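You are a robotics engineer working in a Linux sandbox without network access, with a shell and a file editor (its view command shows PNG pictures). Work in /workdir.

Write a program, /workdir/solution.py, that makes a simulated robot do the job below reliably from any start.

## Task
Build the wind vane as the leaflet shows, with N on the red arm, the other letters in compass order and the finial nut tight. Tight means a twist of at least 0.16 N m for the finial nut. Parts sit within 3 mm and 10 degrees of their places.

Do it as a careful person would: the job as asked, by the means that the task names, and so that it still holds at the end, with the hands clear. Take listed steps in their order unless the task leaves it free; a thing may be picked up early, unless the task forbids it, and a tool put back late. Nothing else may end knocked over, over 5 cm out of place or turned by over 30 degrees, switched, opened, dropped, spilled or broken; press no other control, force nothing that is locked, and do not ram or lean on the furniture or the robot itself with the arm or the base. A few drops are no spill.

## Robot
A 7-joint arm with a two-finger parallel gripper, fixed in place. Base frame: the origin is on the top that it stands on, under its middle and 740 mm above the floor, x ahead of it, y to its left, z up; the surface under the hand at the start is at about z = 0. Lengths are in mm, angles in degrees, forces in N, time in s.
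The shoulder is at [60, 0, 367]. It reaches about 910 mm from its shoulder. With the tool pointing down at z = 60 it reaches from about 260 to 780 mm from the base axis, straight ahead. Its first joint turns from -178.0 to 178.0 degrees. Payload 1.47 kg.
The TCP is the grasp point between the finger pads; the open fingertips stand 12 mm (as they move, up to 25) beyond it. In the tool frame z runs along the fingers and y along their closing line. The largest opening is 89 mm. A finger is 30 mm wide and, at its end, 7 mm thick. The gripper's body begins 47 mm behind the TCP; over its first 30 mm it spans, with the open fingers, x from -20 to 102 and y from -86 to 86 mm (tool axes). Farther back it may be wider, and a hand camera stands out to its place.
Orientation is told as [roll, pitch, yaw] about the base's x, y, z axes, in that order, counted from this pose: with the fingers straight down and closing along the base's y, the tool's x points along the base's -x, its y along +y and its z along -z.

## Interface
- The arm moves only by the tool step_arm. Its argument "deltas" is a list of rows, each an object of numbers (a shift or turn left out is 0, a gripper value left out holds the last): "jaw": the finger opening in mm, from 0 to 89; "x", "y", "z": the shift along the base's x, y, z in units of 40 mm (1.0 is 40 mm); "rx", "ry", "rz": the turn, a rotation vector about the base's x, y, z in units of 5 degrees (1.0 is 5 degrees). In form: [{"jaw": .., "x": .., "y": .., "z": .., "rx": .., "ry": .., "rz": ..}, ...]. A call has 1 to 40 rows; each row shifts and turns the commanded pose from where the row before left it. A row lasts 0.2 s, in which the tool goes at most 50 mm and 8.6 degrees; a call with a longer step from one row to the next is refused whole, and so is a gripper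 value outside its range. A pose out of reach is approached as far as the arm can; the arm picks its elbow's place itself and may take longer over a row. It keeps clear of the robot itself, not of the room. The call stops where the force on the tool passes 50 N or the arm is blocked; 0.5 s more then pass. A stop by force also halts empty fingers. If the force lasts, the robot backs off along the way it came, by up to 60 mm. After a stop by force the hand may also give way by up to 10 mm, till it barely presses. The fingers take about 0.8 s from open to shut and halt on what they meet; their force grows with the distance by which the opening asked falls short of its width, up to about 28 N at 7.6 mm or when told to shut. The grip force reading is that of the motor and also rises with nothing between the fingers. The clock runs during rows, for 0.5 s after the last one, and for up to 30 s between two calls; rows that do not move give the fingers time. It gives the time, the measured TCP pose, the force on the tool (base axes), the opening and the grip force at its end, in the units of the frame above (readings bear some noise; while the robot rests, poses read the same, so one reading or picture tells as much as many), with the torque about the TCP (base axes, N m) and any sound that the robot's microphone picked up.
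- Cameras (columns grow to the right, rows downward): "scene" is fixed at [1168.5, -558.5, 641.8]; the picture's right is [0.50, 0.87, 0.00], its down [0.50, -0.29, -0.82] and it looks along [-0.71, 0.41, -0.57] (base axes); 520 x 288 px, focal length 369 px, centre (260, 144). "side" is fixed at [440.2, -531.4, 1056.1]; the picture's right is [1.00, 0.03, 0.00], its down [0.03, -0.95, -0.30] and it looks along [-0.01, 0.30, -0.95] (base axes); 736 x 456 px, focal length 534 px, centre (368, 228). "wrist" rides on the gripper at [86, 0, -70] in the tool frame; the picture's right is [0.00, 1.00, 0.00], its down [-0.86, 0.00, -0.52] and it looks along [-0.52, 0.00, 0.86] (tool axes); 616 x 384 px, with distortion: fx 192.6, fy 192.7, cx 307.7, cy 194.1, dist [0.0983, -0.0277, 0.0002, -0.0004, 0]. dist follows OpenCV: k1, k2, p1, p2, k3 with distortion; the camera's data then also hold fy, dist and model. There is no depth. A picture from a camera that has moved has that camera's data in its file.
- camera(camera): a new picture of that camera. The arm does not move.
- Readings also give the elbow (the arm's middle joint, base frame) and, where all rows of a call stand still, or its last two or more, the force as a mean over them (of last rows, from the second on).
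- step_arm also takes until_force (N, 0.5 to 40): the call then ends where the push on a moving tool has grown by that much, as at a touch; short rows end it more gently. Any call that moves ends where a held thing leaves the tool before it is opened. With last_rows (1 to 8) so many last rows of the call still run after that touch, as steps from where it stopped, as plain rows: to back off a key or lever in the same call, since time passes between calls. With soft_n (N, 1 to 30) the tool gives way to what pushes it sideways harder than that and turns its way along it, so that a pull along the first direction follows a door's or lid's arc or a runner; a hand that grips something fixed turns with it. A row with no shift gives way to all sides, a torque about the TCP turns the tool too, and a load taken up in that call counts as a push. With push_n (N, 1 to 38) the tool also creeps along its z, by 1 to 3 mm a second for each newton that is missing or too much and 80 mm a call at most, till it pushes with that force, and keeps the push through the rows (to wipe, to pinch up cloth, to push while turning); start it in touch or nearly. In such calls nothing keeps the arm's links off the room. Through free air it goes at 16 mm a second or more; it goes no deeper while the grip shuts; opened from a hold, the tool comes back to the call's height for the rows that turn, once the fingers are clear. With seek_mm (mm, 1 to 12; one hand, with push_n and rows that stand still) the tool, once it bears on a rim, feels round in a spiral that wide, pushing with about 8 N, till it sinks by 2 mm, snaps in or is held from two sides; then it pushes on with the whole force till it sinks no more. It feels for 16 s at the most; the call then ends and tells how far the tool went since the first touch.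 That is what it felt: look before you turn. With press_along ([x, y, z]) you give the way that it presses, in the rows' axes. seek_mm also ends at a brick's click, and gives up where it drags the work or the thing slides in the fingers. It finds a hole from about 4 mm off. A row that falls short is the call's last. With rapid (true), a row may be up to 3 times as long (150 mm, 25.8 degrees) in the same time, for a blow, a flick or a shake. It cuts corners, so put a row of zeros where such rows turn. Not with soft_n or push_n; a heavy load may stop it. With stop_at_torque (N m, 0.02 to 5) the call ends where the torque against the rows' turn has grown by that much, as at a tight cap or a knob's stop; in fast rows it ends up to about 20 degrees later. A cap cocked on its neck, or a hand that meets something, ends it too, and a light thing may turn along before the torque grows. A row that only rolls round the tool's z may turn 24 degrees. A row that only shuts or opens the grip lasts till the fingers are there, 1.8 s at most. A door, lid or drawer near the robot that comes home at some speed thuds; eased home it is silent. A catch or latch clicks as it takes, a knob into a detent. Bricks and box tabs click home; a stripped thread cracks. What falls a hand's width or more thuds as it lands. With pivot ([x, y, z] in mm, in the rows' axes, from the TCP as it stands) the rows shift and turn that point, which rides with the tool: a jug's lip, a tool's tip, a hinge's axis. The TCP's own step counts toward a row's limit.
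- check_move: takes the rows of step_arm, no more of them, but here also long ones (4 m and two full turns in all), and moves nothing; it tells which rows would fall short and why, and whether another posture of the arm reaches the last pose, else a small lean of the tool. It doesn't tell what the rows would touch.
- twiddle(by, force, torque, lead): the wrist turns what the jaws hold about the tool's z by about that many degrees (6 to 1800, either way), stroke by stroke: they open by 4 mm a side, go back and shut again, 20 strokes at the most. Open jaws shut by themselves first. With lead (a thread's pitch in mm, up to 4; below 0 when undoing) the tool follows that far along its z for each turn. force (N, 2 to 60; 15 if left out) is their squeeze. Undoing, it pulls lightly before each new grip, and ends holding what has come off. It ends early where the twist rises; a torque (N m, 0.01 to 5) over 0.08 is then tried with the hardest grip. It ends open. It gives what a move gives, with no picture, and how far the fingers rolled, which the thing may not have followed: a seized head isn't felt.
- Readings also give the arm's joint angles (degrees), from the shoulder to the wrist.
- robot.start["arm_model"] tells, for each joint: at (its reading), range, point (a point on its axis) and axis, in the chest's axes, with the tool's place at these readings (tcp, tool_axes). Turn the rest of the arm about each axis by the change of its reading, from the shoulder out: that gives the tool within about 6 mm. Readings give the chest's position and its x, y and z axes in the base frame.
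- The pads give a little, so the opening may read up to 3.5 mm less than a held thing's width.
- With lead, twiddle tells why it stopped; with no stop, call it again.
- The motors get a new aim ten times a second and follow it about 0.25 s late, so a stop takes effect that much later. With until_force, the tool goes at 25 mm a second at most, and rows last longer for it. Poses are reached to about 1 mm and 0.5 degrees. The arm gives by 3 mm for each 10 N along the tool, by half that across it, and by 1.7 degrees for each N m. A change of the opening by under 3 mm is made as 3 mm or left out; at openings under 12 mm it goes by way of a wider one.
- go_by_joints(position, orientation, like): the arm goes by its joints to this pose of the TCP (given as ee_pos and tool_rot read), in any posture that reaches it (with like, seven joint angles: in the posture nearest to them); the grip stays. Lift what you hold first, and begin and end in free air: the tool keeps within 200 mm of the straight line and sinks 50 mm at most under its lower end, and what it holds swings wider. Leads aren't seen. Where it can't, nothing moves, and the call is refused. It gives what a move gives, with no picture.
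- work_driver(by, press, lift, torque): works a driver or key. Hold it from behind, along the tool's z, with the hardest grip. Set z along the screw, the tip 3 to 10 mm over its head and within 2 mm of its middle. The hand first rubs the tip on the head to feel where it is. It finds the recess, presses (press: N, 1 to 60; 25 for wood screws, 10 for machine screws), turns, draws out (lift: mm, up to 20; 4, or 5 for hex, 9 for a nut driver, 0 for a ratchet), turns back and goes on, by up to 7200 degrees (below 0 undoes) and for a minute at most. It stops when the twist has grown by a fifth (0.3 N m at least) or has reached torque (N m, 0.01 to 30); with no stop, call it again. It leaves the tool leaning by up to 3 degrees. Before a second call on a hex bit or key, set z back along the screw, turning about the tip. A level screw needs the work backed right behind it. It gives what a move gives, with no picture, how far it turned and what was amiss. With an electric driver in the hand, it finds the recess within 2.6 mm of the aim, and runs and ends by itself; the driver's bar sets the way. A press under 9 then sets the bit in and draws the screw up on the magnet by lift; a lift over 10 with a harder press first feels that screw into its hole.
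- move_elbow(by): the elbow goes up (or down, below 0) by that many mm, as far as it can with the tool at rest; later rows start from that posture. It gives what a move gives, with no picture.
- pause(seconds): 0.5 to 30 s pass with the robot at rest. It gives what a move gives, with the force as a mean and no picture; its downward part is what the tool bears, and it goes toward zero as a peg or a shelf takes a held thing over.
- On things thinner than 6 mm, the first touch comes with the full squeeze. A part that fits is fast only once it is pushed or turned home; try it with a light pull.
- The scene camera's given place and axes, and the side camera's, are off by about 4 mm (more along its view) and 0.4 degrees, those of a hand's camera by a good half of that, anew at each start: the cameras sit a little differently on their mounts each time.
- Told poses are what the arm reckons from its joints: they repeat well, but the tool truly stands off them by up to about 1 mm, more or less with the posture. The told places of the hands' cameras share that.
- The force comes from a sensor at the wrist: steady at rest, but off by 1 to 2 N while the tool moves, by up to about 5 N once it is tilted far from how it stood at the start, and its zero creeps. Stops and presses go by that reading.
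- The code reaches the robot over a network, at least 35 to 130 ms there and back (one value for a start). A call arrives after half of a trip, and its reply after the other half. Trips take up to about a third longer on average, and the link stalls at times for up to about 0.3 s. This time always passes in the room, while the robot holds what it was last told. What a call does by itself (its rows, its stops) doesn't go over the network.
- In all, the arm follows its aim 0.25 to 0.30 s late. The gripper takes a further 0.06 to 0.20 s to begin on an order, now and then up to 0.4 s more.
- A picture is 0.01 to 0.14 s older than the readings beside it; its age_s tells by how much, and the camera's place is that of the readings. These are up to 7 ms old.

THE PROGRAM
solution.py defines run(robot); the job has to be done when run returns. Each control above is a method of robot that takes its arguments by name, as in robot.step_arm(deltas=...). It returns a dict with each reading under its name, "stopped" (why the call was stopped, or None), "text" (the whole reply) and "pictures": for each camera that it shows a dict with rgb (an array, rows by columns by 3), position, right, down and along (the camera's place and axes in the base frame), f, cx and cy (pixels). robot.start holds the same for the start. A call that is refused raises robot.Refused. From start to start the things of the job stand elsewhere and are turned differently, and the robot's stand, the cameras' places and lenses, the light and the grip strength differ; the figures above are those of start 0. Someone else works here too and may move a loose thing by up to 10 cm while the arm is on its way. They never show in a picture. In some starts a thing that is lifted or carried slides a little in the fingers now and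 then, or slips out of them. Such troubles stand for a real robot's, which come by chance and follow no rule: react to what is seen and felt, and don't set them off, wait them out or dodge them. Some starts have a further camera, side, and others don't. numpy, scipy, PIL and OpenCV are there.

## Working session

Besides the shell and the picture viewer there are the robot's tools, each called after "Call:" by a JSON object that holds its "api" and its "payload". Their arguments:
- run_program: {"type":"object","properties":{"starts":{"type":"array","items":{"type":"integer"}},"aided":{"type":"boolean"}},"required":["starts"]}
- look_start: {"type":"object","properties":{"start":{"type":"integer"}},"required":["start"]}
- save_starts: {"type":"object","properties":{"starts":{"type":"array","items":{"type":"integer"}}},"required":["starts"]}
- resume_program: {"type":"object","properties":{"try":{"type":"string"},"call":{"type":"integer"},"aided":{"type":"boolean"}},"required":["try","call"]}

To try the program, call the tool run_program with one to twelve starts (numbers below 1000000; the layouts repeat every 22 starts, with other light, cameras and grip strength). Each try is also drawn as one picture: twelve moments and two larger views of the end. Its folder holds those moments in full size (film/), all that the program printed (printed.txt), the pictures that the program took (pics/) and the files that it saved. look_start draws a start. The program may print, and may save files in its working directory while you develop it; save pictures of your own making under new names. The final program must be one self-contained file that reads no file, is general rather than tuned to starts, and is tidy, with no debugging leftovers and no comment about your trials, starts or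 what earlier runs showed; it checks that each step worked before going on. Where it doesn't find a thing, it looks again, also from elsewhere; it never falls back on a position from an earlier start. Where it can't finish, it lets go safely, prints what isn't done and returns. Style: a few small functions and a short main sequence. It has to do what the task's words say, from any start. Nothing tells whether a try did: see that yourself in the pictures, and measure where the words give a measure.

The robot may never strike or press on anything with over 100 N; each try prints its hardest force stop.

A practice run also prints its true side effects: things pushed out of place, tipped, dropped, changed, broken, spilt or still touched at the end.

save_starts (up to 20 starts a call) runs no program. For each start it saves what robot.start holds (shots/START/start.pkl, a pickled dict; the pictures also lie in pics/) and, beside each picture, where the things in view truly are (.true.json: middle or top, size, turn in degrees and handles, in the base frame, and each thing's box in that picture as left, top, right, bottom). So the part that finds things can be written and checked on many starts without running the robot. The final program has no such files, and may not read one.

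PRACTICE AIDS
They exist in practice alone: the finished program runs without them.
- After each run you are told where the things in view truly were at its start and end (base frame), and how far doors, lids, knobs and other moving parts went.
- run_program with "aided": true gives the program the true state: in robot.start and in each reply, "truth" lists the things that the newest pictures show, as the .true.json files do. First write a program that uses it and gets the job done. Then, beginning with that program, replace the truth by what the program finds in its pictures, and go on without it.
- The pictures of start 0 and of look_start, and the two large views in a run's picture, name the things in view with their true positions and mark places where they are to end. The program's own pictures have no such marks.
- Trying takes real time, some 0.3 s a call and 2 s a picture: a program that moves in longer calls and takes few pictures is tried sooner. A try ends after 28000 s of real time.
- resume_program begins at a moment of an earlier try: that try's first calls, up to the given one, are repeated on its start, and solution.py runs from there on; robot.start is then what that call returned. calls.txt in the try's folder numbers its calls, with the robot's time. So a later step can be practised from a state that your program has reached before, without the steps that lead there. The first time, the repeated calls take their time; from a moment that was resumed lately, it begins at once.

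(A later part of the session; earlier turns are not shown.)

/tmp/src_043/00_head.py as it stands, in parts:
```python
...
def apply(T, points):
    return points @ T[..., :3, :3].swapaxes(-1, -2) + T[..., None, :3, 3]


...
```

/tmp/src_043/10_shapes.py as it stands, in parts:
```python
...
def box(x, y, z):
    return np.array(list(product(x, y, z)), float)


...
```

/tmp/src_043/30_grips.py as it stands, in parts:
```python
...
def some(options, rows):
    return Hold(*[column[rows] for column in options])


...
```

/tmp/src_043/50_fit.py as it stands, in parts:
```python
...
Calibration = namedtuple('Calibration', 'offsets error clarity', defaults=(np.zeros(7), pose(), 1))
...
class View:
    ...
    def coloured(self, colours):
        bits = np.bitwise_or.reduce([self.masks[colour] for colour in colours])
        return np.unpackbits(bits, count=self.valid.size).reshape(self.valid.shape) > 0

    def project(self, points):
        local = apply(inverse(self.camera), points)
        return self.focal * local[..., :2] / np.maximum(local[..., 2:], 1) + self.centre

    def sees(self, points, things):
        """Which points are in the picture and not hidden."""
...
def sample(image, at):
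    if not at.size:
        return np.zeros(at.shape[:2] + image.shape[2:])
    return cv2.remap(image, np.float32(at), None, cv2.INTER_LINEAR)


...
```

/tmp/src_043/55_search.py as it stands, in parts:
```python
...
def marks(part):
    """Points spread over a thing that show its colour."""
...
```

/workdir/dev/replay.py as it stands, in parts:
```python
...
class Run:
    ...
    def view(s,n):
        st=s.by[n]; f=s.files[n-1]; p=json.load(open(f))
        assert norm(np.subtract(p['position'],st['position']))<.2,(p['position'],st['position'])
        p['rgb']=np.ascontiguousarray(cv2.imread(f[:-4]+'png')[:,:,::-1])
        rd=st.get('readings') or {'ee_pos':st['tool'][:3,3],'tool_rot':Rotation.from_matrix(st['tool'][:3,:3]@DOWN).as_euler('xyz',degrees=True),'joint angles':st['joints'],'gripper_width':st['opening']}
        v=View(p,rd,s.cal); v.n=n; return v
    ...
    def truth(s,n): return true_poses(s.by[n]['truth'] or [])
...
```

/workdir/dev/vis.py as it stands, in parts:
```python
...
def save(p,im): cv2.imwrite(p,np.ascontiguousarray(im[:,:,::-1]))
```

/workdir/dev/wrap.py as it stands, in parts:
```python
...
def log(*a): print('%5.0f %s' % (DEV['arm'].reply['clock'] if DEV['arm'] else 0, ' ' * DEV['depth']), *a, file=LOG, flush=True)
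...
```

```bash
cd /workdir; cat src/30_grips.py src/35_seats.py; cat dev/replay.py dev/wrap.py dev/build.sh
```

```text
# ---------------------------------------------------------------- ways to hold and to move a part

# tool: its pose in the frame of the held part; aim: the same before the jaws have squared the part up.
Hold = namedtuple('Hold', 'tool aim width opening cost')
# place: where the part is let go; end: the pose that it then settles into.
Plan = namedtuple('Plan', 'hold place end')


def round_sites(height, width, depths, cost=0):
    return [(height * Z, spin(2, a) @ Y, width, depths, cost) for a in range(0, 180, 15)]


def letter_sites(width):
    return [(34 * Z, Y, 5, (14, 9, 4), 0), (10 * Z, Y, 18, (6, 4), 10), (10 * Z, X, 30, (6, 4), 15),
            *[((0, y, 14), X, 30, (3, 1.5), 35) for y in (-5.3, 5.3)],
            *[(46 * Z, X, width, (8,), 40)] * (width > 0)]


# Where a part can be pinched: middle, closing line, width, how deep the pads go (best first), cost.
SITES = {
    'N': letter_sites(28), 'E': letter_sites(25), 'W': letter_sites(0), 'S': letter_sites(25),
    'bearing': round_sites(5.2, 26, (3.5,)),
    'hub': [*round_sites(5.2, 54, (3.5,)),
            *[(R @ (PEG_RADIUS, 0, 14), R @ Y, 6, (4, 2.5), 70) for R in spin(2, PEG_ANGLES)]],
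    'scoop': [(7 * Z, Y, 15, (5, 3.5), 0), (7 * Z, Z, 14, (5, 3.5), 0), ((21, 0, 9), Z, 7.6, (4,), 20),
              *[((51.7, y, 18.9), spin(1, a) @ X, 35.6, depths, cost + abs(a)) for a in (-60, -30, 0, 12, 24, 60, 90)
                for y, depths, cost in ((-5.5, (7, 5.5, 4), 5), (-2.5, (3,), 65))]],
    'cover': round_sites(19, 19, (8, 5)) + round_sites(2, 54, (7, 3.5), 30),
    'vane': [(12 * Z, Y, 20, (8, 4), 0), (17.5 * Z, Y, 20, (4,), 25), (11 * Z, Z, 22, (6, 4), 20),
             (20 * Z, X, 20, (3.5,), 50)],
    'nut': round_sites(9, 28, (6, 4)) + round_sites(11, 28, (3,), 30),
}
FIRM, HOVER = 62, 45
BLOCKED_GRIPS = []


@cache
def holds(part):
    """All holds of a kind of part in which only the pads touch it, as arrays."""
    own, found = Space({part: pose()}, -np.inf), []
    for middle, across, width, depths, cost in SITES[part]:
        ahead = unit(np.cross(across, np.cross(across, Z + 1e-6 * X)))
        for sign, side, depth in product((1, -1), (0, -6, 6, -10, 10, -12.5, 12.5), depths):
            axes = np.column_stack([np.cross(sign * across, ahead), sign * across, ahead])
            tools = pose(middle, axes @ spin(1, np.arange(0, 360, 10))) @ pose((side, 0, depth - tip(width)))
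            tools = tools[own.room(tools, hand_balls(width + 3)) > 1]
            found += [(T, T, width, width + 12, cost + abs(side) + 2 * (depths[0] - depth)) for T in tools]
    return Hold(*map(np.array, zip(*found)))


def some(options, rows):
    return Hold(*[column[rows] for column in options])


def with_skewed(part, lying):
    """The holds of a part, and those that come at a thin place askew, so that the jaws turn it."""
    options = [holds(part)]
    thin = some(options[0], options[0].width < 10)
    pinch = (thin.tool @ pose(18 * Z))[:, :3, 3]
    for turn in (-36, -18, 18, 36):
        aims = pose(pinch, turn_matrix(turn * lying[2, :3])) @ shifted(thin.tool, -pinch)
        skewed = thin._replace(aim=aims, opening=thin.opening + 24, cost=thin.cost + 40 + abs(turn))
        options.append(some(skewed, Space({part: pose()}, -np.inf).room(aims, hand_balls(40)) > 2))
    return Hold(*map(np.concatenate, zip(*options)))


def lean(tools):
    return np.degrees(np.arccos(np.clip(-tools[..., 2, 2], -1, 1)))


def pose_cost(tools, width):
    """Low for a steep tool with level pads and its camera above; endless out of reach or in the bench."""
    x, y, z, height = np.moveaxis(tools[..., 2, :], -1, 0)
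    tips = height + (tip(width) - 3.5) * z - 12.5 * abs(x) - (width / 2 + 3.5) * abs(y) - 3.5
    cost = lean(tools) ** 2 / 120 + 25 * abs(y) + 30 * np.maximum(-x, 0)
    return np.where(in_reach(tools) & (lean(tools) < 72) & (tips > 1) & (lowest(tools, CAMERA) > 5), cost, np.inf)


def squeeze_cost(space, tools, options):
    """Low for holds with room for the hand, both open and shut; endless for those without."""
    cost = np.full(len(tools), np.inf)
    for width, opening in set(zip(options.width, options.opening)):
        rows = np.flatnonzero((options.width == width) & (options.opening == opening))
        for shape, least in ((BODY, 5), (hand_balls(width), 1), (hand_balls(opening), 1)):
            room = space.room(tools[rows], shape)
            rows, room = rows[room > least], room[room > least]
        cost[rows] = 5 * np.maximum(5 - room, 0)
    return cost


def swept(path):
    return np.array([tool for A, B in zip(path, path[1:]) for tool in between(A, B, 8, 8)])


def passable(space, hold, path):
    """Whether the open hand and the arm can follow a path."""
    return space.room(swept(path), hand_balls(hold.opening)).min() > 1 and len(space.ways(*path)[0]) > 0


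def on_top(name, T):
    """A part's pose for planning: raised where it seems to reach into the bench."""
    return shifted(T, max(-0.6 - apply(T, surface(name))[:, 2].min(), 0) * Z)


def pick_path(space, name, hold, lying):
    """The way to a hold and on with the part: straight up, or else out from under something. None without one."""
    tool, load = lying @ hold.aim, load_balls(name, inverse(hold.aim))
    lifted, eased = shifted(tool, 14 * Z), shifted(tool, 3 * Z)
    lifts = [(lifted, shifted(tool, HOVER * Z)), (lifted, backed(lifted, HOVER)), (eased, backed(eased, HOVER))]
    lifts += [(eased, shifted(eased, aside), shifted(tool, aside + HOVER * Z))
              for aside in spin(2, range(0, 360, 45)) @ (60 * X)]
    lifts.sort(key=lambda lift: max(-0.5 - space.room(swept(lift), load).min(), 0))
    paths = [(backed(tool, HOVER), tool, *lift) for lift in lifts[:3]]
    return next((path for path in paths if passable(space, hold, path)), None)


def place_path(tool, drop):
    return shifted(tool, drop * Z), tool, backed(tool, HOVER)


def usable(space, options, lying):
    """The holds that the hand has room for where the part lies."""
    options = some(options, np.isfinite(pose_cost(lying @ options.aim, options.width)))
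    tools = lying @ options.aim
    cost = options.cost + pose_cost(tools, options.width) + squeeze_cost(space, tools, options)
    for blocked in BLOCKED_GRIPS if len(tools) else ():
        cost += 60 * alike(blocked, tools, 10, 15)
    return some(options._replace(cost=cost), np.isfinite(cost))


def plans(things, name, options, drop, places, ends, extra=0):
    """Plans that the arm can manage, one for each end and the best first. A part not among the things is in hand."""
    space, lying = Space(without(things, name)), on_top(name, things[name]) if name in things else None
    options = options if lying is None else usable(space, options, lying)
    pickable = cache(lambda row: lying is None or pick_path(space, name, some(options, row), lying))
    cost = np.array([options.cost + pose_cost(place @ options.tool, options.width) for place in places]).T + extra
    for _ in range(8):
        rows, spots = np.nonzero(np.isfinite(cost))
        cheapest = np.argsort(cost[rows, spots])[:1500]
        rows, spots = rows[cheapest], spots[cheapest]
        tools = places[spots] @ options.tool[rows]
        total, cost[rows, spots] = cost[rows, spots] + squeeze_cost(space, tools, some(options, rows)), np.inf
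        while np.isfinite(total).any():
            i = total.argmin()
            hold, spot = some(options, rows[i]), spots[i]
            kin = alike(hold.aim, options.aim, 7, 5)
            if not pickable(rows[i]):
                kin &= (len(kin) > 200) | (np.arange(len(kin)) == rows[i])
                cost[kin] = total[kin[rows]] = np.inf
            elif not passable(space, hold, place_path(tools[i], drop)):
                cost[kin, spot] = total[kin[rows] & (spots == spot)] = np.inf
            else:
                yield Plan(hold, places[spot], ends[spot])
                same = (ends == ends[spot]).all((1, 2))
                cost[:, same] = total[same[spots]] = np.inf


# ---------------------------------------------------------------- where the parts go

STEPS = ['N', 'E', 'W', 'S', 'bearing', 'hub', 'scoop 1', 'scoop 2', 'scoop 3', 'cover', 'vane', 'nut']
HEIGHTS = {'bearing': 50, 'hub': 60, 'cover': 82, 'vane': 112, 'nut': 134}
TURNS = {**dict.fromkeys('NES', [0]), 'W': [0, 180], 'hub': [0, 120, 240], 'vane': [0]}
TILTS = {'bearing': [45], 'hub': [40, 60], 'cover': [40, 60], 'nut': [20]}
SIDES = {'hub': 90, 'cover': 125, 'nut': 90}
THREAD, FORK, NUT_TORQUE, NUT_LEAD = 12, 13, 0.21, 1.5
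# A part may slide down in the fingers by SAG, so it is carried to a LOFT above its place.
SAG, LOFT = 25, 35
BENCH = (-500, 540), (-240, 390)


def carrier(name):
    return 'hub' if kind(name) == 'scoop' else 'cross'


def seats(things, name):
    """The poses in which a part may end, as the leaflet shows it."""
    if kind(name) == 'scoop':
        pegs = things['hub'] @ yawed(PEG_ANGLES) @ pose((PEG_RADIUS, 0, 8))
        others = np.array(list(without(things, name).values()))
        return np.array([peg for peg in pegs if gap(peg, others)[0].min() > 10])
    at = (*np.multiply(TABS[name], TAB_RADIUS), ARM_TOP) if name in TABS else HEIGHTS[name] * Z
    return things['cross'] @ pose(at, spin(2, TURNS.get(name, range(0, 360, 30))))


def sits(things, name):
    """Whether a part stands on its seat; the hub and what it carries may have turned about the mast."""
    T = inverse(things['cross']) @ things[name]
    if name in TABS:
        return alike(things[name], seats(things, name), 3, 10).any()
    place = (PEG_RADIUS, HEIGHTS['hub'] + 8) if carrier(name) == 'hub' else (0, HEIGHTS[name])
    return norm(np.subtract((norm(T[:2, 3]), T[2, 3]), place)) < 3 and T[2, 2] > np.cos(np.radians(10))


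def on_mast(things, name):
    T = inverse(things['cross']) @ things[name]
    return norm(T[:2, 3]) < 4 and T[2, 2] > np.cos(np.radians(15))


def centred(things, name):
    """A part's pose set right on the mast, turned as it is."""
    yaw = heading((inverse(things['cross']) @ things[name])[:3, 0])
    return things['cross'] @ pose(HEIGHTS[name] * Z, spin(2, yaw))


def distance(T, name, U, other):
    return cKDTree(apply(T, surface(name))).query(apply(U, surface(other)))[0].min()


def entry(name):
    """How far above its seat a part first meets its tab, its peg or the mast."""
    return MAST_TOP - HEIGHTS[name] if name in HEIGHTS else 11.5


def direct_plan(things, name):
    """A plan that takes a part from where it lies onto its seat; bearing and nut only need starting."""
    options, places, drop = holds(kind(name)), seats(things, name), entry(name)
    camera_below = np.maximum(-options.tool[:, 2, 0], 0)
    options = some(options._replace(cost=options.cost + 80 * camera_below), options.cost < FIRM)
    if name in ('bearing', 'nut'):
        places, drop = shifted(places, (drop - 3) * Z), 3
    if name == 'nut':
        options = some(options, (options.tool[:, 2, 2] < -0.999) & (norm(options.tool[:, :2, 3], axis=1) < 0.1))
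    return next(plans(things, name, options, drop + LOFT, places, places), None)


def free_spots(things, name, near):
    """A few clear places on the bench, within easy reach and well back from its edge."""
    grid = patch(pose(), (-480, 480), (-130, 190), 20).reshape(-1, 3)
    spots = apply(things['cross'], grid) * (1, 1, 0)
    room = Space(without(things, name)).tree.query(spots)[0] - min(bounds(name)[1], 90)
    cost = abs(norm(spots, axis=1) - 500) + 6 * np.maximum(60 - room, 0) + 0.2 * norm(spots - near, axis=1)
    cost = np.where(norm(grid, axis=1) > 170, cost + 2 * np.maximum(-70 - grid[:, 1], 0), np.inf)
    chosen = []
    for _ in range(3):
        chosen.append(spots[cost.argmin()])
        cost[norm(spots - chosen[-1], axis=1) < 120] = np.inf
    return chosen


def attitudes(part):
    """Ways to right a part on the bench: the turn and the height in which it is let go, and their cost."""
    if part == 'scoop':
        turns = [(spin(0, -roll) @ spin(2, pitch), abs(roll - 90) + abs(pitch))
                 for roll, pitch in [*product([90], (0, 40, -40, 65, -65)), *product((45, 135, 0), [0])]]
    else:
        turns = [(np.eye(3), 0)] + [(spin(0, tilt) @ spin(2, a), 20 + tilt)
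                                    for tilt in TILTS.get(part, ()) for a in range(0, 360, 30)]
    return [(R, height, cost + 8 * height) for height in (0, 6) for R, cost in turns]


def bench_plans(things, name, options, lying, count):
    """Plans that set a part down within easy reach, so many of each sort: righted, on its side, and as it lies."""
    def laid(R, height):
        return pose(height * Z - (*(R @ bounds(name)[0])[:2], (surface(name) @ R[2]).min()), R)

    spots = np.vstack([pose(spot, spin(2, range(0, 360, 30))) for spot in free_spots(things, name, lying[:3, 3])])
    upturned = name in SIDES and lying[2, 2] < -0.65
    on_side = [(spin(0, SIDES[name]) @ spin(2, a), 0, 0) for a in range(0, 360, 60) if upturned]
    for ways in filter(None, (attitudes(kind(name)), on_side, [(lying[:3, :3], 0, 0)])):
        places = spots[:, None] @ [laid(R, height) for R, height, _ in ways]
        costs = [cost for _, _, cost in ways] + RANDOM.uniform(0, 15, (len(spots), 1))
        ends = np.repeat(places[:, 0], len(ways), 0)
        yield from islice(plans(things, name, options, LOFT, places.reshape(-1, 4, 4), ends, costs.ravel()), count)


def staging_plan(things, name, onward=direct_plan):
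    """A plan that sets a part down so that onward, if given, finds a plan from there."""
    options, count = with_skewed(kind(name), things[name]), 14 if onward is direct_plan else 5
    for plan in bench_plans(things, name, options, things[name], count):
        if not onward or onward({**things, name: plan.end}, name):
            return plan


def parking_plan(things, name, hold, lying):
    """A plan that sets the held part down."""
    return next(bench_plans(things, name, Hold(*map(np.array, zip(hold))), lying, 1), None)
exec(open('/workdir/dev/data.py').read())
import os
class Run:
    def __init__(s,name):
        s.dir=f'/workdir/runs/{name}'; s.states=pickle.load(open(s.dir+'/states.pkl','rb'))
        for x in s.states:
            if 'leaflet' in x['things']: x['things']['easel']=x['things'].pop('leaflet')
        s.by={x['n']:x for x in s.states if x['n']}
        s.files=sorted(glob.glob(s.dir+'/pics/*_wrist.json'),key=lambda f:int(os.path.basename(f).split('_')[0]))[1:]
        s.cal=Calibration(*s.states[-1]['cal']) if 'cal' in s.states[-1] else Calibration(error=s.states[-1]['error'])
    def view(s,n):
        st=s.by[n]; f=s.files[n-1]; p=json.load(open(f))
        assert norm(np.subtract(p['position'],st['position']))<.2,(p['position'],st['position'])
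        p['rgb']=np.ascontiguousarray(cv2.imread(f[:-4]+'png')[:,:,::-1])
        rd=st.get('readings') or {'ee_pos':st['tool'][:3,3],'tool_rot':Rotation.from_matrix(st['tool'][:3,:3]@DOWN).as_euler('xyz',degrees=True),'joint angles':st['joints'],'gripper_width':st['opening']}
        v=View(p,rd,s.cal); v.n=n; return v
    def recal(s):
        first=[x for x in s.states if not x['n']][0]; N=max(x['n'] for x in s.states if x['n'] and x['clock']<=first['clock'])
        s.cal=Calibration()
        T,s.cal=calibrate([s.view(n) for n in range(1,N+1)],'cross',s.by[N]['things']['cross'],s.by[N]['things']); return N,T
    def truth(s,n): return true_poses(s.by[n]['truth'] or [])
    def full(s,n,names=None,scale=.7):
        v=s.view(n); im=np.uint8(255*(v.rgb/255)**.75); th=s.by[n]['things']
        for k,T in th.items():
            if names and k in names:
                for p in v.project(apply(T,v.outline(k,T,th)[:,0])): cv2.circle(im,tuple((p*16).astype(int).tolist()),10,(255,0,255),-1,cv2.LINE_AA,4)
        return cv2.resize(im,None,fx=scale,fy=scale,interpolation=cv2.INTER_AREA)
    def at(s,clock): return [x for x in s.states if not x['n'] and x['clock']<=clock+1][-1]


# ======================== dev logging ========================
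import pickle, time, functools, traceback, sys
LOG = open('log.txt', 'w')
np.set_printoptions(precision=1, suppress=True, linewidth=220)
DEV = dict(depth=0, truth={}, arm=None, scene=None, pics=0, states=[])
def log(*a): print('%5.0f %s' % (DEV['arm'].reply['clock'] if DEV['arm'] else 0, ' ' * DEV['depth']), *a, file=LOG, flush=True)
def brief(a):
    if isinstance(a, (str, int, float, bool)) or a is None: return str(a)
    if isinstance(a, Plan): return 'Plan(%s lean %.0f at %s up %s)' % (brief(a.hold), lean(a.place @ a.hold.tool), a.place[:3, 3], a.place[2, :3])
    if isinstance(a, Hold): return 'Hold(w%.0f c%.0f skew%.0f)' % (a.width, a.cost, gap(a.aim, a.tool)[1])
    if isinstance(a, np.bool_): return str(a)
    if isinstance(a, list) and a and isinstance(a[0], View): return 'views%s' % [v.n for v in a]
    if isinstance(a, list) and a and isinstance(a[0], Guess): return ' '.join('%s %.2f %s' % (g.name, g.score, against(g.name, g.pose)) for g in a[:3])
    return ''
def against(name, T):
    th = true_poses(DEV['truth'].values())
    ks = [k for k in th if kind(k) == kind(name)]
    if not ks: return '?'
    k = min(ks, key=lambda k: norm(middle_of(k, th[k]) - middle_of(k, T)))
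    d = middle_of(k, T) - middle_of(k, th[k]); a = turn_between(th[k], T)
    if kind(k) in ('bearing', 'cover', 'nut'): a = np.degrees(np.arccos(T[2, 2].clip(-1, 1)))
    elif kind(k) == 'hub': a = np.array([np.degrees(np.arccos(T[2, 2].clip(-1, 1))), (heading(T[:3, 0]) - heading(th[k][:3, 0]) + 60) % 120 - 60])
    return 'err%s%s' % (d, np.round(a))
def traced(owner, name, quiet=False):
    f = getattr(owner, name) if not isinstance(owner, dict) else owner[name]
    @functools.wraps(f)
    def g(*a, **k):
        if not quiet: log(name, *filter(None, map(brief, a)))
        DEV['depth'] += 1; t = time.process_time()
        try: r = f(*a, **k)
        except Trouble as e:
            DEV['depth'] -= 1; log('!!', name, e); raise
        DEV['depth'] -= 1; t = time.process_time() - t
        if brief(r) not in ('', 'None') or name.endswith('plan') or t > 15 and quiet: log('->', name, brief(r), '%.0fs' % t)
        return r
    if isinstance(owner, dict): owner[name] = g
    else: setattr(owner, name, g)
for _n in 'advance grip carry set_down slide_on fit_bearing screw_on_nut tighten_nut press_bearing direct_plan staging_plan parking_plan let_go release lower press turn_hub sounded'.split(): traced(globals(), _n)
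for _n in ('search', 'route'): traced(globals(), _n, True)
for _n in 'survey find_on_cross find_again inspect confirm lose follow_cross'.split(): traced(Scene, _n)
traced(Scene, 'look', True); traced(Arm, 'travel', True)
_note, _init, _fit, _discover, _advance, _run, _nudge, _line_up, _jaws, _seen = Arm.note, Scene.__init__, fit, discover, advance, run, Arm.nudge, line_up, Arm.jaws, seen_in_hand
def note(self, reply):
    r = _note(self, reply); DEV['arm'] = self
    if r: log('STOP', r[:150], self.tool[:3, 3], self.force, self.opening)
    if 'fingers rolled' in reply: log('twiddle', reply['fingers rolled'], self.tool[:3, 3], self.force)
    return r
Arm.note = note
_hop = Arm.hop
def hop(self, q):
    q0, t0 = self.joints, self.reply['clock']
    ok = _hop(self, q)
    if not ok and self.joints is q0: log('HOP refused', q0, q)
    elif not ok or self.reply['clock'] - t0 > 35: log('HOP', ok, '%.1fs' % (self.reply['clock'] - t0), q0, q, self.joints)
    return ok
Arm.hop = hop
def nudge(self, *shifts):
    r = _nudge(self, *shifts); log('.', 'circle %.1f' % norm(shifts[0]) if len(shifts) > 8 else np.sum(shifts, 0), self.tool[:3, 3], 'F', self.force, self.opening); return r
Arm.nudge = nudge
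def jaws(self, o):
    r = _jaws(self, o)
    if o == 0: log('shut', self.opening, 'F', self.force, 'lean %.0f' % lean(self.tool))
    return r
Arm.jaws = jaws
def take_truth(reply):
    new = reply.get('truth') or []
    for t in new:
        key = t['name']
        if key == 'wind scoop':
            old = [k for k, u in DEV['truth'].items() if u['name'] == key]
            near = [k for k in old if norm(np.subtract(DEV['truth'][k]['centre'], t['centre'])) < 12]
            key = near[0] if near else 'scoop%d' % len(old)
        DEV['truth'][key] = t
def picture(self):
    reply = self.arm.robot.camera(camera='wrist'); take_truth(reply)
    view = View(reply['pictures']['wrist'], self.arm.reply, self.calibration)
    DEV['pics'] += 1; view.n = DEV['pics']
    DEV['states'].append(dict(n=view.n, clock=self.arm.reply['clock'], position=reply['pictures']['wrist']['position'], tool=self.arm.tool, joints=self.arm.joints, opening=self.arm.opening, cal=tuple(self.calibration),
                              readings={k: self.arm.reply[k] for k in ('ee_pos', 'tool_rot', 'joint angles', 'gripper_width')},
                              things=dict(self.things), seated=list(self.seated), truth=reply.get('truth')))
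    return view
Scene.picture = picture
def fit(views, name, T, things, doubt, reach, *a):
    U, share = _fit(views, name, T, things, doubt, reach, *a)
    if sys._getframe(1).f_code.co_name not in ('judged', '<genexpr>', '<listcomp>', 'follow_spin', 'fitted') and (sys._getframe(1).f_code.co_name != 'come_off' or share < .36):
        log('fit', name, [v.n for v in views], 'share %.2f' % share, 'moved', middle_of(name, U) - middle_of(name, T), turn_between(T, U), against(name, U))
    return U, share
def seen_in_hand(scene, view, name, hold):
    guesses = _seen(scene, view, name, hold); held = best(guesses).pose; tool = scene.arm.tool; DEV['states'][-1].update(hold=tuple(hold), held=name)
    log('INHAND', name, view.n, 'lean %.0f camup %.1f' % (lean(tool), tool[2, 0]), 'nominal', against(name, tool @ inverse(hold.tool)), 'used', against(name, tool @ held), 'w', scene.arm.opening)
    return guesses
_sounded = sounded
def sounded(arm, guesses, rim):
    held = _sounded(arm, guesses, rim); log('FELT', 'nominal', (arm.tool @ guesses[0].pose)[:3, 3] - (arm.tool @ held)[:3, 3], 'seen', (arm.tool @ best(guesses).pose)[:3, 3] - (arm.tool @ held)[:3, 3]); return held
_spin = Scene.follow_spin
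def follow_spin(self, views, name, riders):
    T = self.things[name]; _spin(self, views, name, riders)
    log('spin', name, turn_between(T, self.things[name]), against(name, self.things[name]), 'yaw on cross %.0f' % heading((inverse(self.things['cross']) @ self.things[name])[:3, 0]))
Scene.follow_spin = follow_spin
def discover(*a, **k):
    found = _discover(*a, **k); log('discovered', *['%s %s |' % (n, against(n, T)) for n, T in found.items()]); return found
_cal = calibrate
def calibrate(views, *a):
    r = _cal(views, *a); log('CAL', against('cross', r[0]), np.round(r[1][0] * 10), r[1][1][:3, 3], turn_between(pose(), r[1][1]), 'clarity %.2f' % r[1][2]); return r
def advance(scene, name):
    DEV['scene'] = scene
    DEV['states'].append(dict(n=None, clock=scene.arm.reply['clock'], name=name, joints=scene.arm.joints, cal=tuple(scene.calibration), things=dict(scene.things), seated=list(scene.seated), last_seen=dict(scene.last_seen), mount=scene.mount))
    try: return _advance(scene, name)
    finally: pickle.dump(DEV['states'], open('states.pkl', 'wb'))
def run(robot):
    t = time.process_time()
    try: _run(robot)
    except Exception: log(traceback.format_exc()); print(traceback.format_exc()[-400:])
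    pickle.dump(DEV['states'], open('states.pkl', 'wb'))
    log('END cpu %.0f' % (time.process_time() - t))
#!/bin/bash
# usage: build.sh [extra files appended]
cd /workdir; cat src/*.py "$@" > solution.py; python -m py_compile solution.py; rm -rf __pycache__; wc -l solution.py
```

```bash
cd /workdir; ls /tmp/*.py | head -50; cat /tmp/v165.py /tmp/st.py; cat dev/disc.py dev/light.py dev/data.py; df -h /workdir | tail -1; ls runs | wc -l
```

```text
/tmp/20_reach_prev.py
/tmp/30_before.py
/tmp/40_arm_prev.py
/tmp/a.py
/tmp/a1.py
/tmp/b.py
/tmp/c.py
/tmp/c2.py
/tmp/c3.py
/tmp/c4.py
/tmp/c5.py
/tmp/c6.py
/tmp/c7.py
/tmp/d.py
/tmp/d1.py
/tmp/d2.py
/tmp/e.py
/tmp/e1.py
/tmp/e2.py
/tmp/e3.py
/tmp/e4.py
/tmp/e5.py
/tmp/ed.py
/tmp/f.py
/tmp/g.py
/tmp/g2.py
/tmp/g3.py
/tmp/g4.py
/tmp/g5.py
/tmp/g6.py
/tmp/h.py
/tmp/m.py
/tmp/p1.py
/tmp/r.py
/tmp/r2.py
/tmp/s.py
/tmp/st.py
/tmp/t.py
/tmp/t1.py
/tmp/t2.py
/tmp/tune.py
/tmp/v.py
/tmp/v165.py
/tmp/w.py
exec(open('/workdir/dev/replay.py').read())
R=Run('044_start165'); R.cal=Calibration()
V=[R.view(n) for n in range(1,6)]
T=next(R.truth(n)['cross'] for n in range(1,9) if 'cross' in R.truth(n)); things={'stand':pose()}
rows=[]
for v in V[:4]:
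    m=evidence(v,COLOURS['cross'],things)
    im=np.uint8(255*(v.rgb/255)**.75)
    e=np.uint8(np.dstack([np.clip(m[...,0],0,1),m[...,1]*0.4,np.clip(-m[...,0],0,1)*.6])*255)
    rows.append(cv2.resize(np.hstack([im,e]),None,fx=.55,fy=.55,interpolation=cv2.INTER_AREA))
save('/tmp/c165.png',np.vstack(rows))
maps=[evidence(v,COLOURS['cross'],things) for v in V]
print('true', judged(V[:3],maps[:3],'cross',T,things,False).score, fit(V[:3],'cross',T,things,UPRIGHT,8)[1], likeness(V[:3],maps[:3],'cross',T[None]))
exec(open('/workdir/dev/replay.py').read())
import re
for d in sorted(glob.glob('/workdir/runs/04[0-4]_*')):
    name=os.path.basename(d); L=open(d+'/log.txt').read().split('\n')
    s=[re.search(r'cross ([\d.-]+) err\[([^\]]*)\]',l).groups() for l in L[:14] if 'search cross' in l]
    lf=next(l for l in L if 'fit leaflet' in l); cl=next(l for l in L if 'CAL' in l).split()[-1]
    R=Run(name); R.cal=Calibration(); out=[]
    for n in (2,):
        v=R.view(n); t=v.coloured(['teal'])&(v.valid>0); p=v.coloured(['paper'])&(v.valid>0)
        out.append((np.median(v.rgb[t],0).astype(int), ))
    print(name[4:],*[f'{a}({norm(np.array(b.split(),float)):.0f})' for a,b in s],'clar',cl,'leaf',lf.split('share ')[1][:4],lf.split('err')[1],out[0][0])
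exec(open('/workdir/dev/replay.py').read())
for name in sys.argv[1:]:
    R=Run(name); first=[x for x in R.states if 'board' in x['things']][0]; N=max(x['n'] for x in R.states if x['n'] and 'board' not in x['things'] and x['clock']<=first['clock'])
    tr={}; scoops=[]
    for n in sorted(R.by)[:N]:
        t=R.truth(n); tr.update(t); scoops+=[middle_of(k,T) for k,T in t.items() if kind(k)=='scoop']
    views=[R.view(n) for n in range(1,N+1)]; th={k:T for k,T in R.by[N]['things'].items() if k!='easel'}; cross=th['cross']=first['things']['cross']
    S=Scene.__new__(Scene); S.things=dict(th); S.seated=[]; S.last_seen={}
    S.find_leaflet(views[:N-12]); S.put('easel',fit(views,'leaflet',S.things['easel'],{},UPRIGHT,8)[0])
    seen=[]; _s=search
    def search(views,names,*a):
        r=_s(views,names,*a); seen.extend(r); return r
    t=time.time(); found=discover(views,list(MOVABLE),S.things,patch(cross,*BENCH)); search=_s
    def err(k,T): return min(norm(middle_of(k,T)-m) for m in scoops) if kind(k)=='scoop' else norm(middle_of(k,T)-middle_of(k,tr[k])) if k in tr else -1
    sc=lambda T:[g.score for g in seen if g.pose is T][0]
    print(name,'%.0fs'%(time.time()-t),*['%s %.2f%s'%(k[:3],sc(found[k]),'' if 0<=err(k,found[k])<6 else ' ERR%.0f'%err(k,found[k])) if k in found else k+' MISSING' for k in MOVABLE],
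          '| false',*['%s %.2f'%(g.name,g.score) for g in sorted([g for g in seen if min(norm(middle_of(g.name,g.pose)-middle_of(k,T)) for k,T in found.items())>60],key=lambda g:-g.score)[:2]],flush=True)
# lighting of the wrist camera in saved starts
exec(open('/workdir/dev/replay.py').read())
rows=[]
for d in sorted(glob.glob('/workdir/shots/*'))+sorted(glob.glob('/workdir/runs/04[0-4]_*')):
    f=glob.glob(d+'/pics/000_wrist.png')
    if not f: continue
    im=cv2.imread(f[0])[:,:,::-1]; l=np.log(np.float32(im)+8); t=(l[...,1:]-l[...,:1]).min(2)>0.1
    if t.mean()<.02: print(d,'little teal',t.mean()); continue
    m=np.median(im[t],0); g=np.float32(im[...,1]); hp=g-cv2.GaussianBlur(g,(0,0),1.2)
    rows.append((os.path.basename(d),*m,np.log((m[0]+8)/(m[1]+8)),np.log((m[2]+8)/(m[1]+8)),np.median(abs(hp[t])),np.percentile(abs(hp),99.5)/(m[1]+8)*100,t.mean()))
N=[r[0] for r in rows]; A=np.array([r[1:] for r in rows]); print(len(N))
for k,lab in ((1,'green'),(3,'r/g'),(4,'b/g'),(5,'grain'),(6,'sharp'),(7,'teal share')):
    o=np.argsort(A[:,k]); print(lab,'pct',np.percentile(A[:,k],[5,50,95]).round(2)); print('  low',*[f'{N[i]}:{A[i,k]:.2f}' for i in o[:6]]); print('  high',*[f'{N[i]}:{A[i,k]:.2f}' for i in o[::-1][:8]])
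exec(open('/workdir/dev/lib.py').read())
def load(run,tags=None):
    D=pickle.load(open(f'/workdir/runs/{run}/pics.pkl','rb'))
    D['pics']=[p for p in D['pics'] if tags is None or p['tag'].split()[0] in (*tags,'cross','survey','low')]
    for p in D['pics']: p['view']=View(p['pic'],p['tool'],p['opening'])
    return D
def draw(view,items,things={},size=(300,300),focus=None,gamma=.7,pad=1.15,dots=True):
    name,T=focus or items[0]
    uv=view.project(apply(T,np.vstack(PIECES[kind(name)]))); lo,hi=uv.min(0),uv.max(0)
    z=min(np.array(size)/((hi-lo)*pad+6)); o=(lo+hi)/2-np.array(size)/2/z
    im=cv2.warpAffine(np.uint8(255*(view.rgb.clip(0,255)/255)**gamma),np.array([[z,0,-o[0]*z],[0,z,-o[1]*z]]),size,flags=cv2.INTER_CUBIC)
    for name,T in items if dots else []:
        for p in (view.project(apply(T,view.outline(name,T,things)[:,0]))-o)*z:
            cv2.circle(im,tuple((p*16).astype(int).tolist()),14,(255,0,255),-1,cv2.LINE_AA,4)
    return im
def sheet(ims,n,path='/tmp/a.png'):
    ims=list(ims)
    while len(ims)%n: ims.append(0*ims[0])
    save(path,np.vstack([np.hstack(ims[i:i+n]) for i in range(0,len(ims),n)]))
RUNS=['023_start%d'%n for n in (22,24,33,38,39,41,32)]
def prepared(run,tags=None):
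    D=load(run,tags); th=true_poses(D['seen'])
    V=[p['view'] for p in D['pics'] if p['tag'] in('cross','survey','low')]
    err,T=calibrate(V,'cross',th['cross'],th)
    for p in D['pics']:
        if p['tag'] not in('cross','survey','low'): p['view'].camera=p['view'].camera@err
    D.update(th=th,err=err,cross=T); return D
def of(D,*tags): return [p['view'] for p in D['pics'] if p['tag'] in tags]
/dev/vda        252G  5.5G   76G   7% /
176
```

```bash
cd /workdir
cat > /tmp/tints.py <<'E'
exec(open('/workdir/dev/replay.py').read())
rows=[]
for d in sorted(glob.glob('/workdir/runs/04[0-4]_*')):
    name=os.path.basename(d); R=Run(name)
    first=[x for x in R.states if 'board' in x['things']]
    if not first: continue
    N=max(x['n'] for x in R.states if x['n'] and 'board' not in x['things'] and x['clock']<=first[0]['clock'])
    tr={}
    for n in range(1,min(N,19)+1): tr.update(R.truth(n))
    if name=='044_start165': R.cal=Calibration()
    out={}
    for n in range(1,min(N,19)+1):
        v=R.view(n); logs=np.log(np.float32(v.rgb)+8); some=logs[::4,::4][v.valid[::4,::4]>0]; teal=(some[:,1:]-some[:,:1]).min(1)>.1
        med=np.median(some[teal],0)
        out.setdefault('teal',[]).append(np.exp(med)-8)
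        for k in ('leaflet','cross','W','hub','cover'):
            if k not in tr: continue
            p=apply(tr[k],marks(k)); 
            if k=='cross': p=apply(tr[k],box((-9,0,9),range(-118,-50,6),[14]))
            p=p[v.sees(p,{})]
            if len(p)>20:
                c=sample(logs,v.project(p)[None])[0]; c=c[(c[:,1:]-c[:,:1]-(med[1:]-med[0])).min(1)<-.2]
                if len(c)>10: out.setdefault(k,[]).append(np.median(c[:,1]-med[1]))
    t=np.median(out['teal'],0)
    rows.append((t[1],name[4:],t.astype(int),*['%s %5.2f %5.2f %5.2f'%(k[:3],*np.percentile(out.get(k,[9]),[10,50,90])) for k in ('leaflet','cross','W','hub','cover')]))
rows.sort(key=lambda r:r[0])
for r in rows[:5]+rows[5:-8:5]+rows[-8:]: print(*r[1:],sep=' | ')
E
OMP_NUM_THREADS=1 python /tmp/tints.py
```

```text
start125 | [52 84 82] | lea  0.36  0.39  0.47 | cro -1.35 -1.12 -0.77 | W  0.02  0.26  0.31 | hub -0.36 -0.29 -0.16 | cov -1.45 -1.24 -1.13
start124 | [57 90 88] | lea  0.32  0.39  0.48 | cro -1.26 -1.16 -0.86 | W -0.06  0.06  0.32 | hub -0.29 -0.26 -0.16 | cov -1.65 -1.36 -1.20
start130 | [53 92 82] | lea  0.32  0.36  0.44 | cro -1.16 -1.11 -0.96 | W  0.45  0.48  0.49 | hub -0.41 -0.38 -0.27 | cov -1.39 -1.28 -1.01
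start157 | [ 47  94 103] | lea  0.30  0.35  0.42 | cro -1.43 -1.29 -1.11 | W -0.05  0.33  0.37 | hub -0.35 -0.25 -0.19 | cov -1.64 -1.27 -0.71
start119 | [61 98 98] | lea  0.38  0.39  0.44 | cro -1.27 -1.19 -0.98 | W  0.21  0.26  0.34 | hub -0.39 -0.33 -0.26 | cov -1.51 -1.26 -1.21
start108 | [64 98 98] | lea  0.38  0.40  0.41 | cro -1.24 -1.15 -0.89 | W  0.14  0.28  0.34 | hub -0.41 -0.33 -0.25 | cov -1.66 -1.51 -1.27
start136 | [ 72 105  96] | lea  0.22  0.26  0.30 | cro -1.24 -1.17 -0.93 | W -0.06  0.27  0.31 | hub -0.06  0.13  0.19 | cov -1.52 -1.18 -1.13
start159 | [ 73 108 102] | lea  0.33  0.38  0.49 | cro -1.37 -0.98 -0.83 | W  0.05  0.12  0.23 | hub -0.41 -0.26 -0.14 | cov -1.55 -1.42 -1.11
start141 | [ 73 110 110] | lea  0.33  0.35  0.40 | cro -1.30 -1.09 -0.77 | W  0.04  0.14  0.24 | hub -0.34 -0.30 -0.21 | cov -1.77 -1.38 -1.19
start166 | [ 74 114 112] | lea  0.32  0.33  0.38 | cro -1.30 -1.08 -0.73 | W  0.04  0.13  0.31 | hub -0.33 -0.30 -0.20 | cov -1.33 -1.22 -1.03
start169 | [ 73 120 120] | lea  0.36  0.42  0.45 | cro -1.07 -1.00 -0.69 | W  0.09  0.30  0.37 | hub -0.28 -0.23 -0.22 | cov -1.14 -0.94 -0.72
start168 | [ 81 123 123] | lea  0.22  0.25  0.30 | cro -1.21 -1.12 -0.68 | W -0.01  0.10  0.26 | hub -0.28 -0.25 -0.20 | cov -1.50 -1.17 -1.05
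start116 | [ 84 127 126] | lea  0.24  0.29  0.36 | cro -1.30 -0.91 -0.64 | W -0.06  0.15  0.19 | hub -0.36 -0.29 -0.20 | cov -1.47 -1.30 -1.15
start118 | [ 87 132 129] | lea  0.29  0.39  0.41 | cro -1.24 -0.79 -0.56 | W  0.03  0.17  0.22 | hub -0.47 -0.39 -0.33 | cov -1.27 -1.10 -0.98
start172 | [ 87 136 136] | lea  0.39  0.43  0.46 | cro -1.25 -0.92 -0.54 | W -0.18 -0.13 -0.02 | hub -0.33 -0.28 -0.23 | cov -1.72 -1.33 -1.18
start171 | [ 94 139 137] | lea  0.24  0.31  0.39 | cro -1.33 -0.84 -0.59 | W  0.13  0.22  0.24 | hub -0.34 -0.26 -0.16 | cov -1.09 -0.75  0.43
start161 | [ 96 149 155] | lea  0.24  0.29  0.45 | cro -1.01 -0.56 -0.51 | W -0.14  0.12  0.22 | hub -0.27 -0.20 -0.12 | cov -0.99 -0.76 -0.64
start154 | [ 85 150 166] | lea  0.28  0.29  0.41 | cro -1.27 -0.76 -0.61 | W  0.14  0.20  0.30 | hub -0.36 -0.28 -0.09 | cov -1.16 -1.02 -0.88
start162 | [104 150 147] | lea  0.19  0.28  0.35 | cro -1.06 -0.60 -0.55 | W -0.02  0.12  0.21 | hub -0.40 -0.32 -0.29 | cov -1.11 -0.88 -0.86
start153 | [106 151 151] | lea  0.27  0.35  0.36 | cro -1.01 -0.56 -0.47 | W -0.03  0.12  0.25 | hub -0.31 -0.20 -0.07 | cov -1.18 -1.04 -0.92
start165 | [102 157 159] | lea -0.40 -0.21  0.12 | cro -0.54 -0.19  0.17 | W  0.09  0.19  0.32 | hub -0.18 -0.03  0.09 | cov -0.43 -0.43 -0.43
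start126 | [102 159 157] | lea  0.34  0.42  0.47 | cro -1.06 -0.89 -0.63 | W -0.14  0.30  0.36 | hub -0.54 -0.38 -0.27 | cov -1.14 -0.94 -0.66
start127 | [112 164 160] | lea  0.18  0.23  0.36 | cro -1.16 -0.71 -0.57 | W  0.04  0.15  0.25 | hub -0.35 -0.26 -0.19 | cov -0.89 -0.18  0.29
```

```bash
cd /workdir; cat > /tmp/v.py <<'E'
exec(open('/workdir/dev/replay.py').read())
rows=[]
for name in ('044_start165','043_start154','041_start119'):
    R=Run(name); R.cal=Calibration(); ims=[]
    for n in (1,2,3):
        v=R.view(n); t=v.coloured(['teal'])&(v.valid>0); print(name,n,np.median(v.rgb[t],0))
        ims.append(cv2.resize(v.rgb,None,fx=.55,fy=.55,interpolation=cv2.INTER_AREA))
    rows.append(np.hstack(ims))
save('/tmp/a.png',np.vstack(rows))
E
OMP_NUM_THREADS=1 python /tmp/v.py
```

```text
044_start165 1 [101. 154. 155.]
044_start165 2 [123. 185. 187.]
044_start165 3 [121. 184. 186.]
043_start154 1 [ 78. 144. 160.]
043_start154 2 [ 91. 164. 182.]
043_start154 3 [ 91. 165. 183.]
041_start119 1 [61. 98. 98.]
041_start119 2 [ 63. 100. 100.]
041_start119 3 [59. 95. 95.]
```

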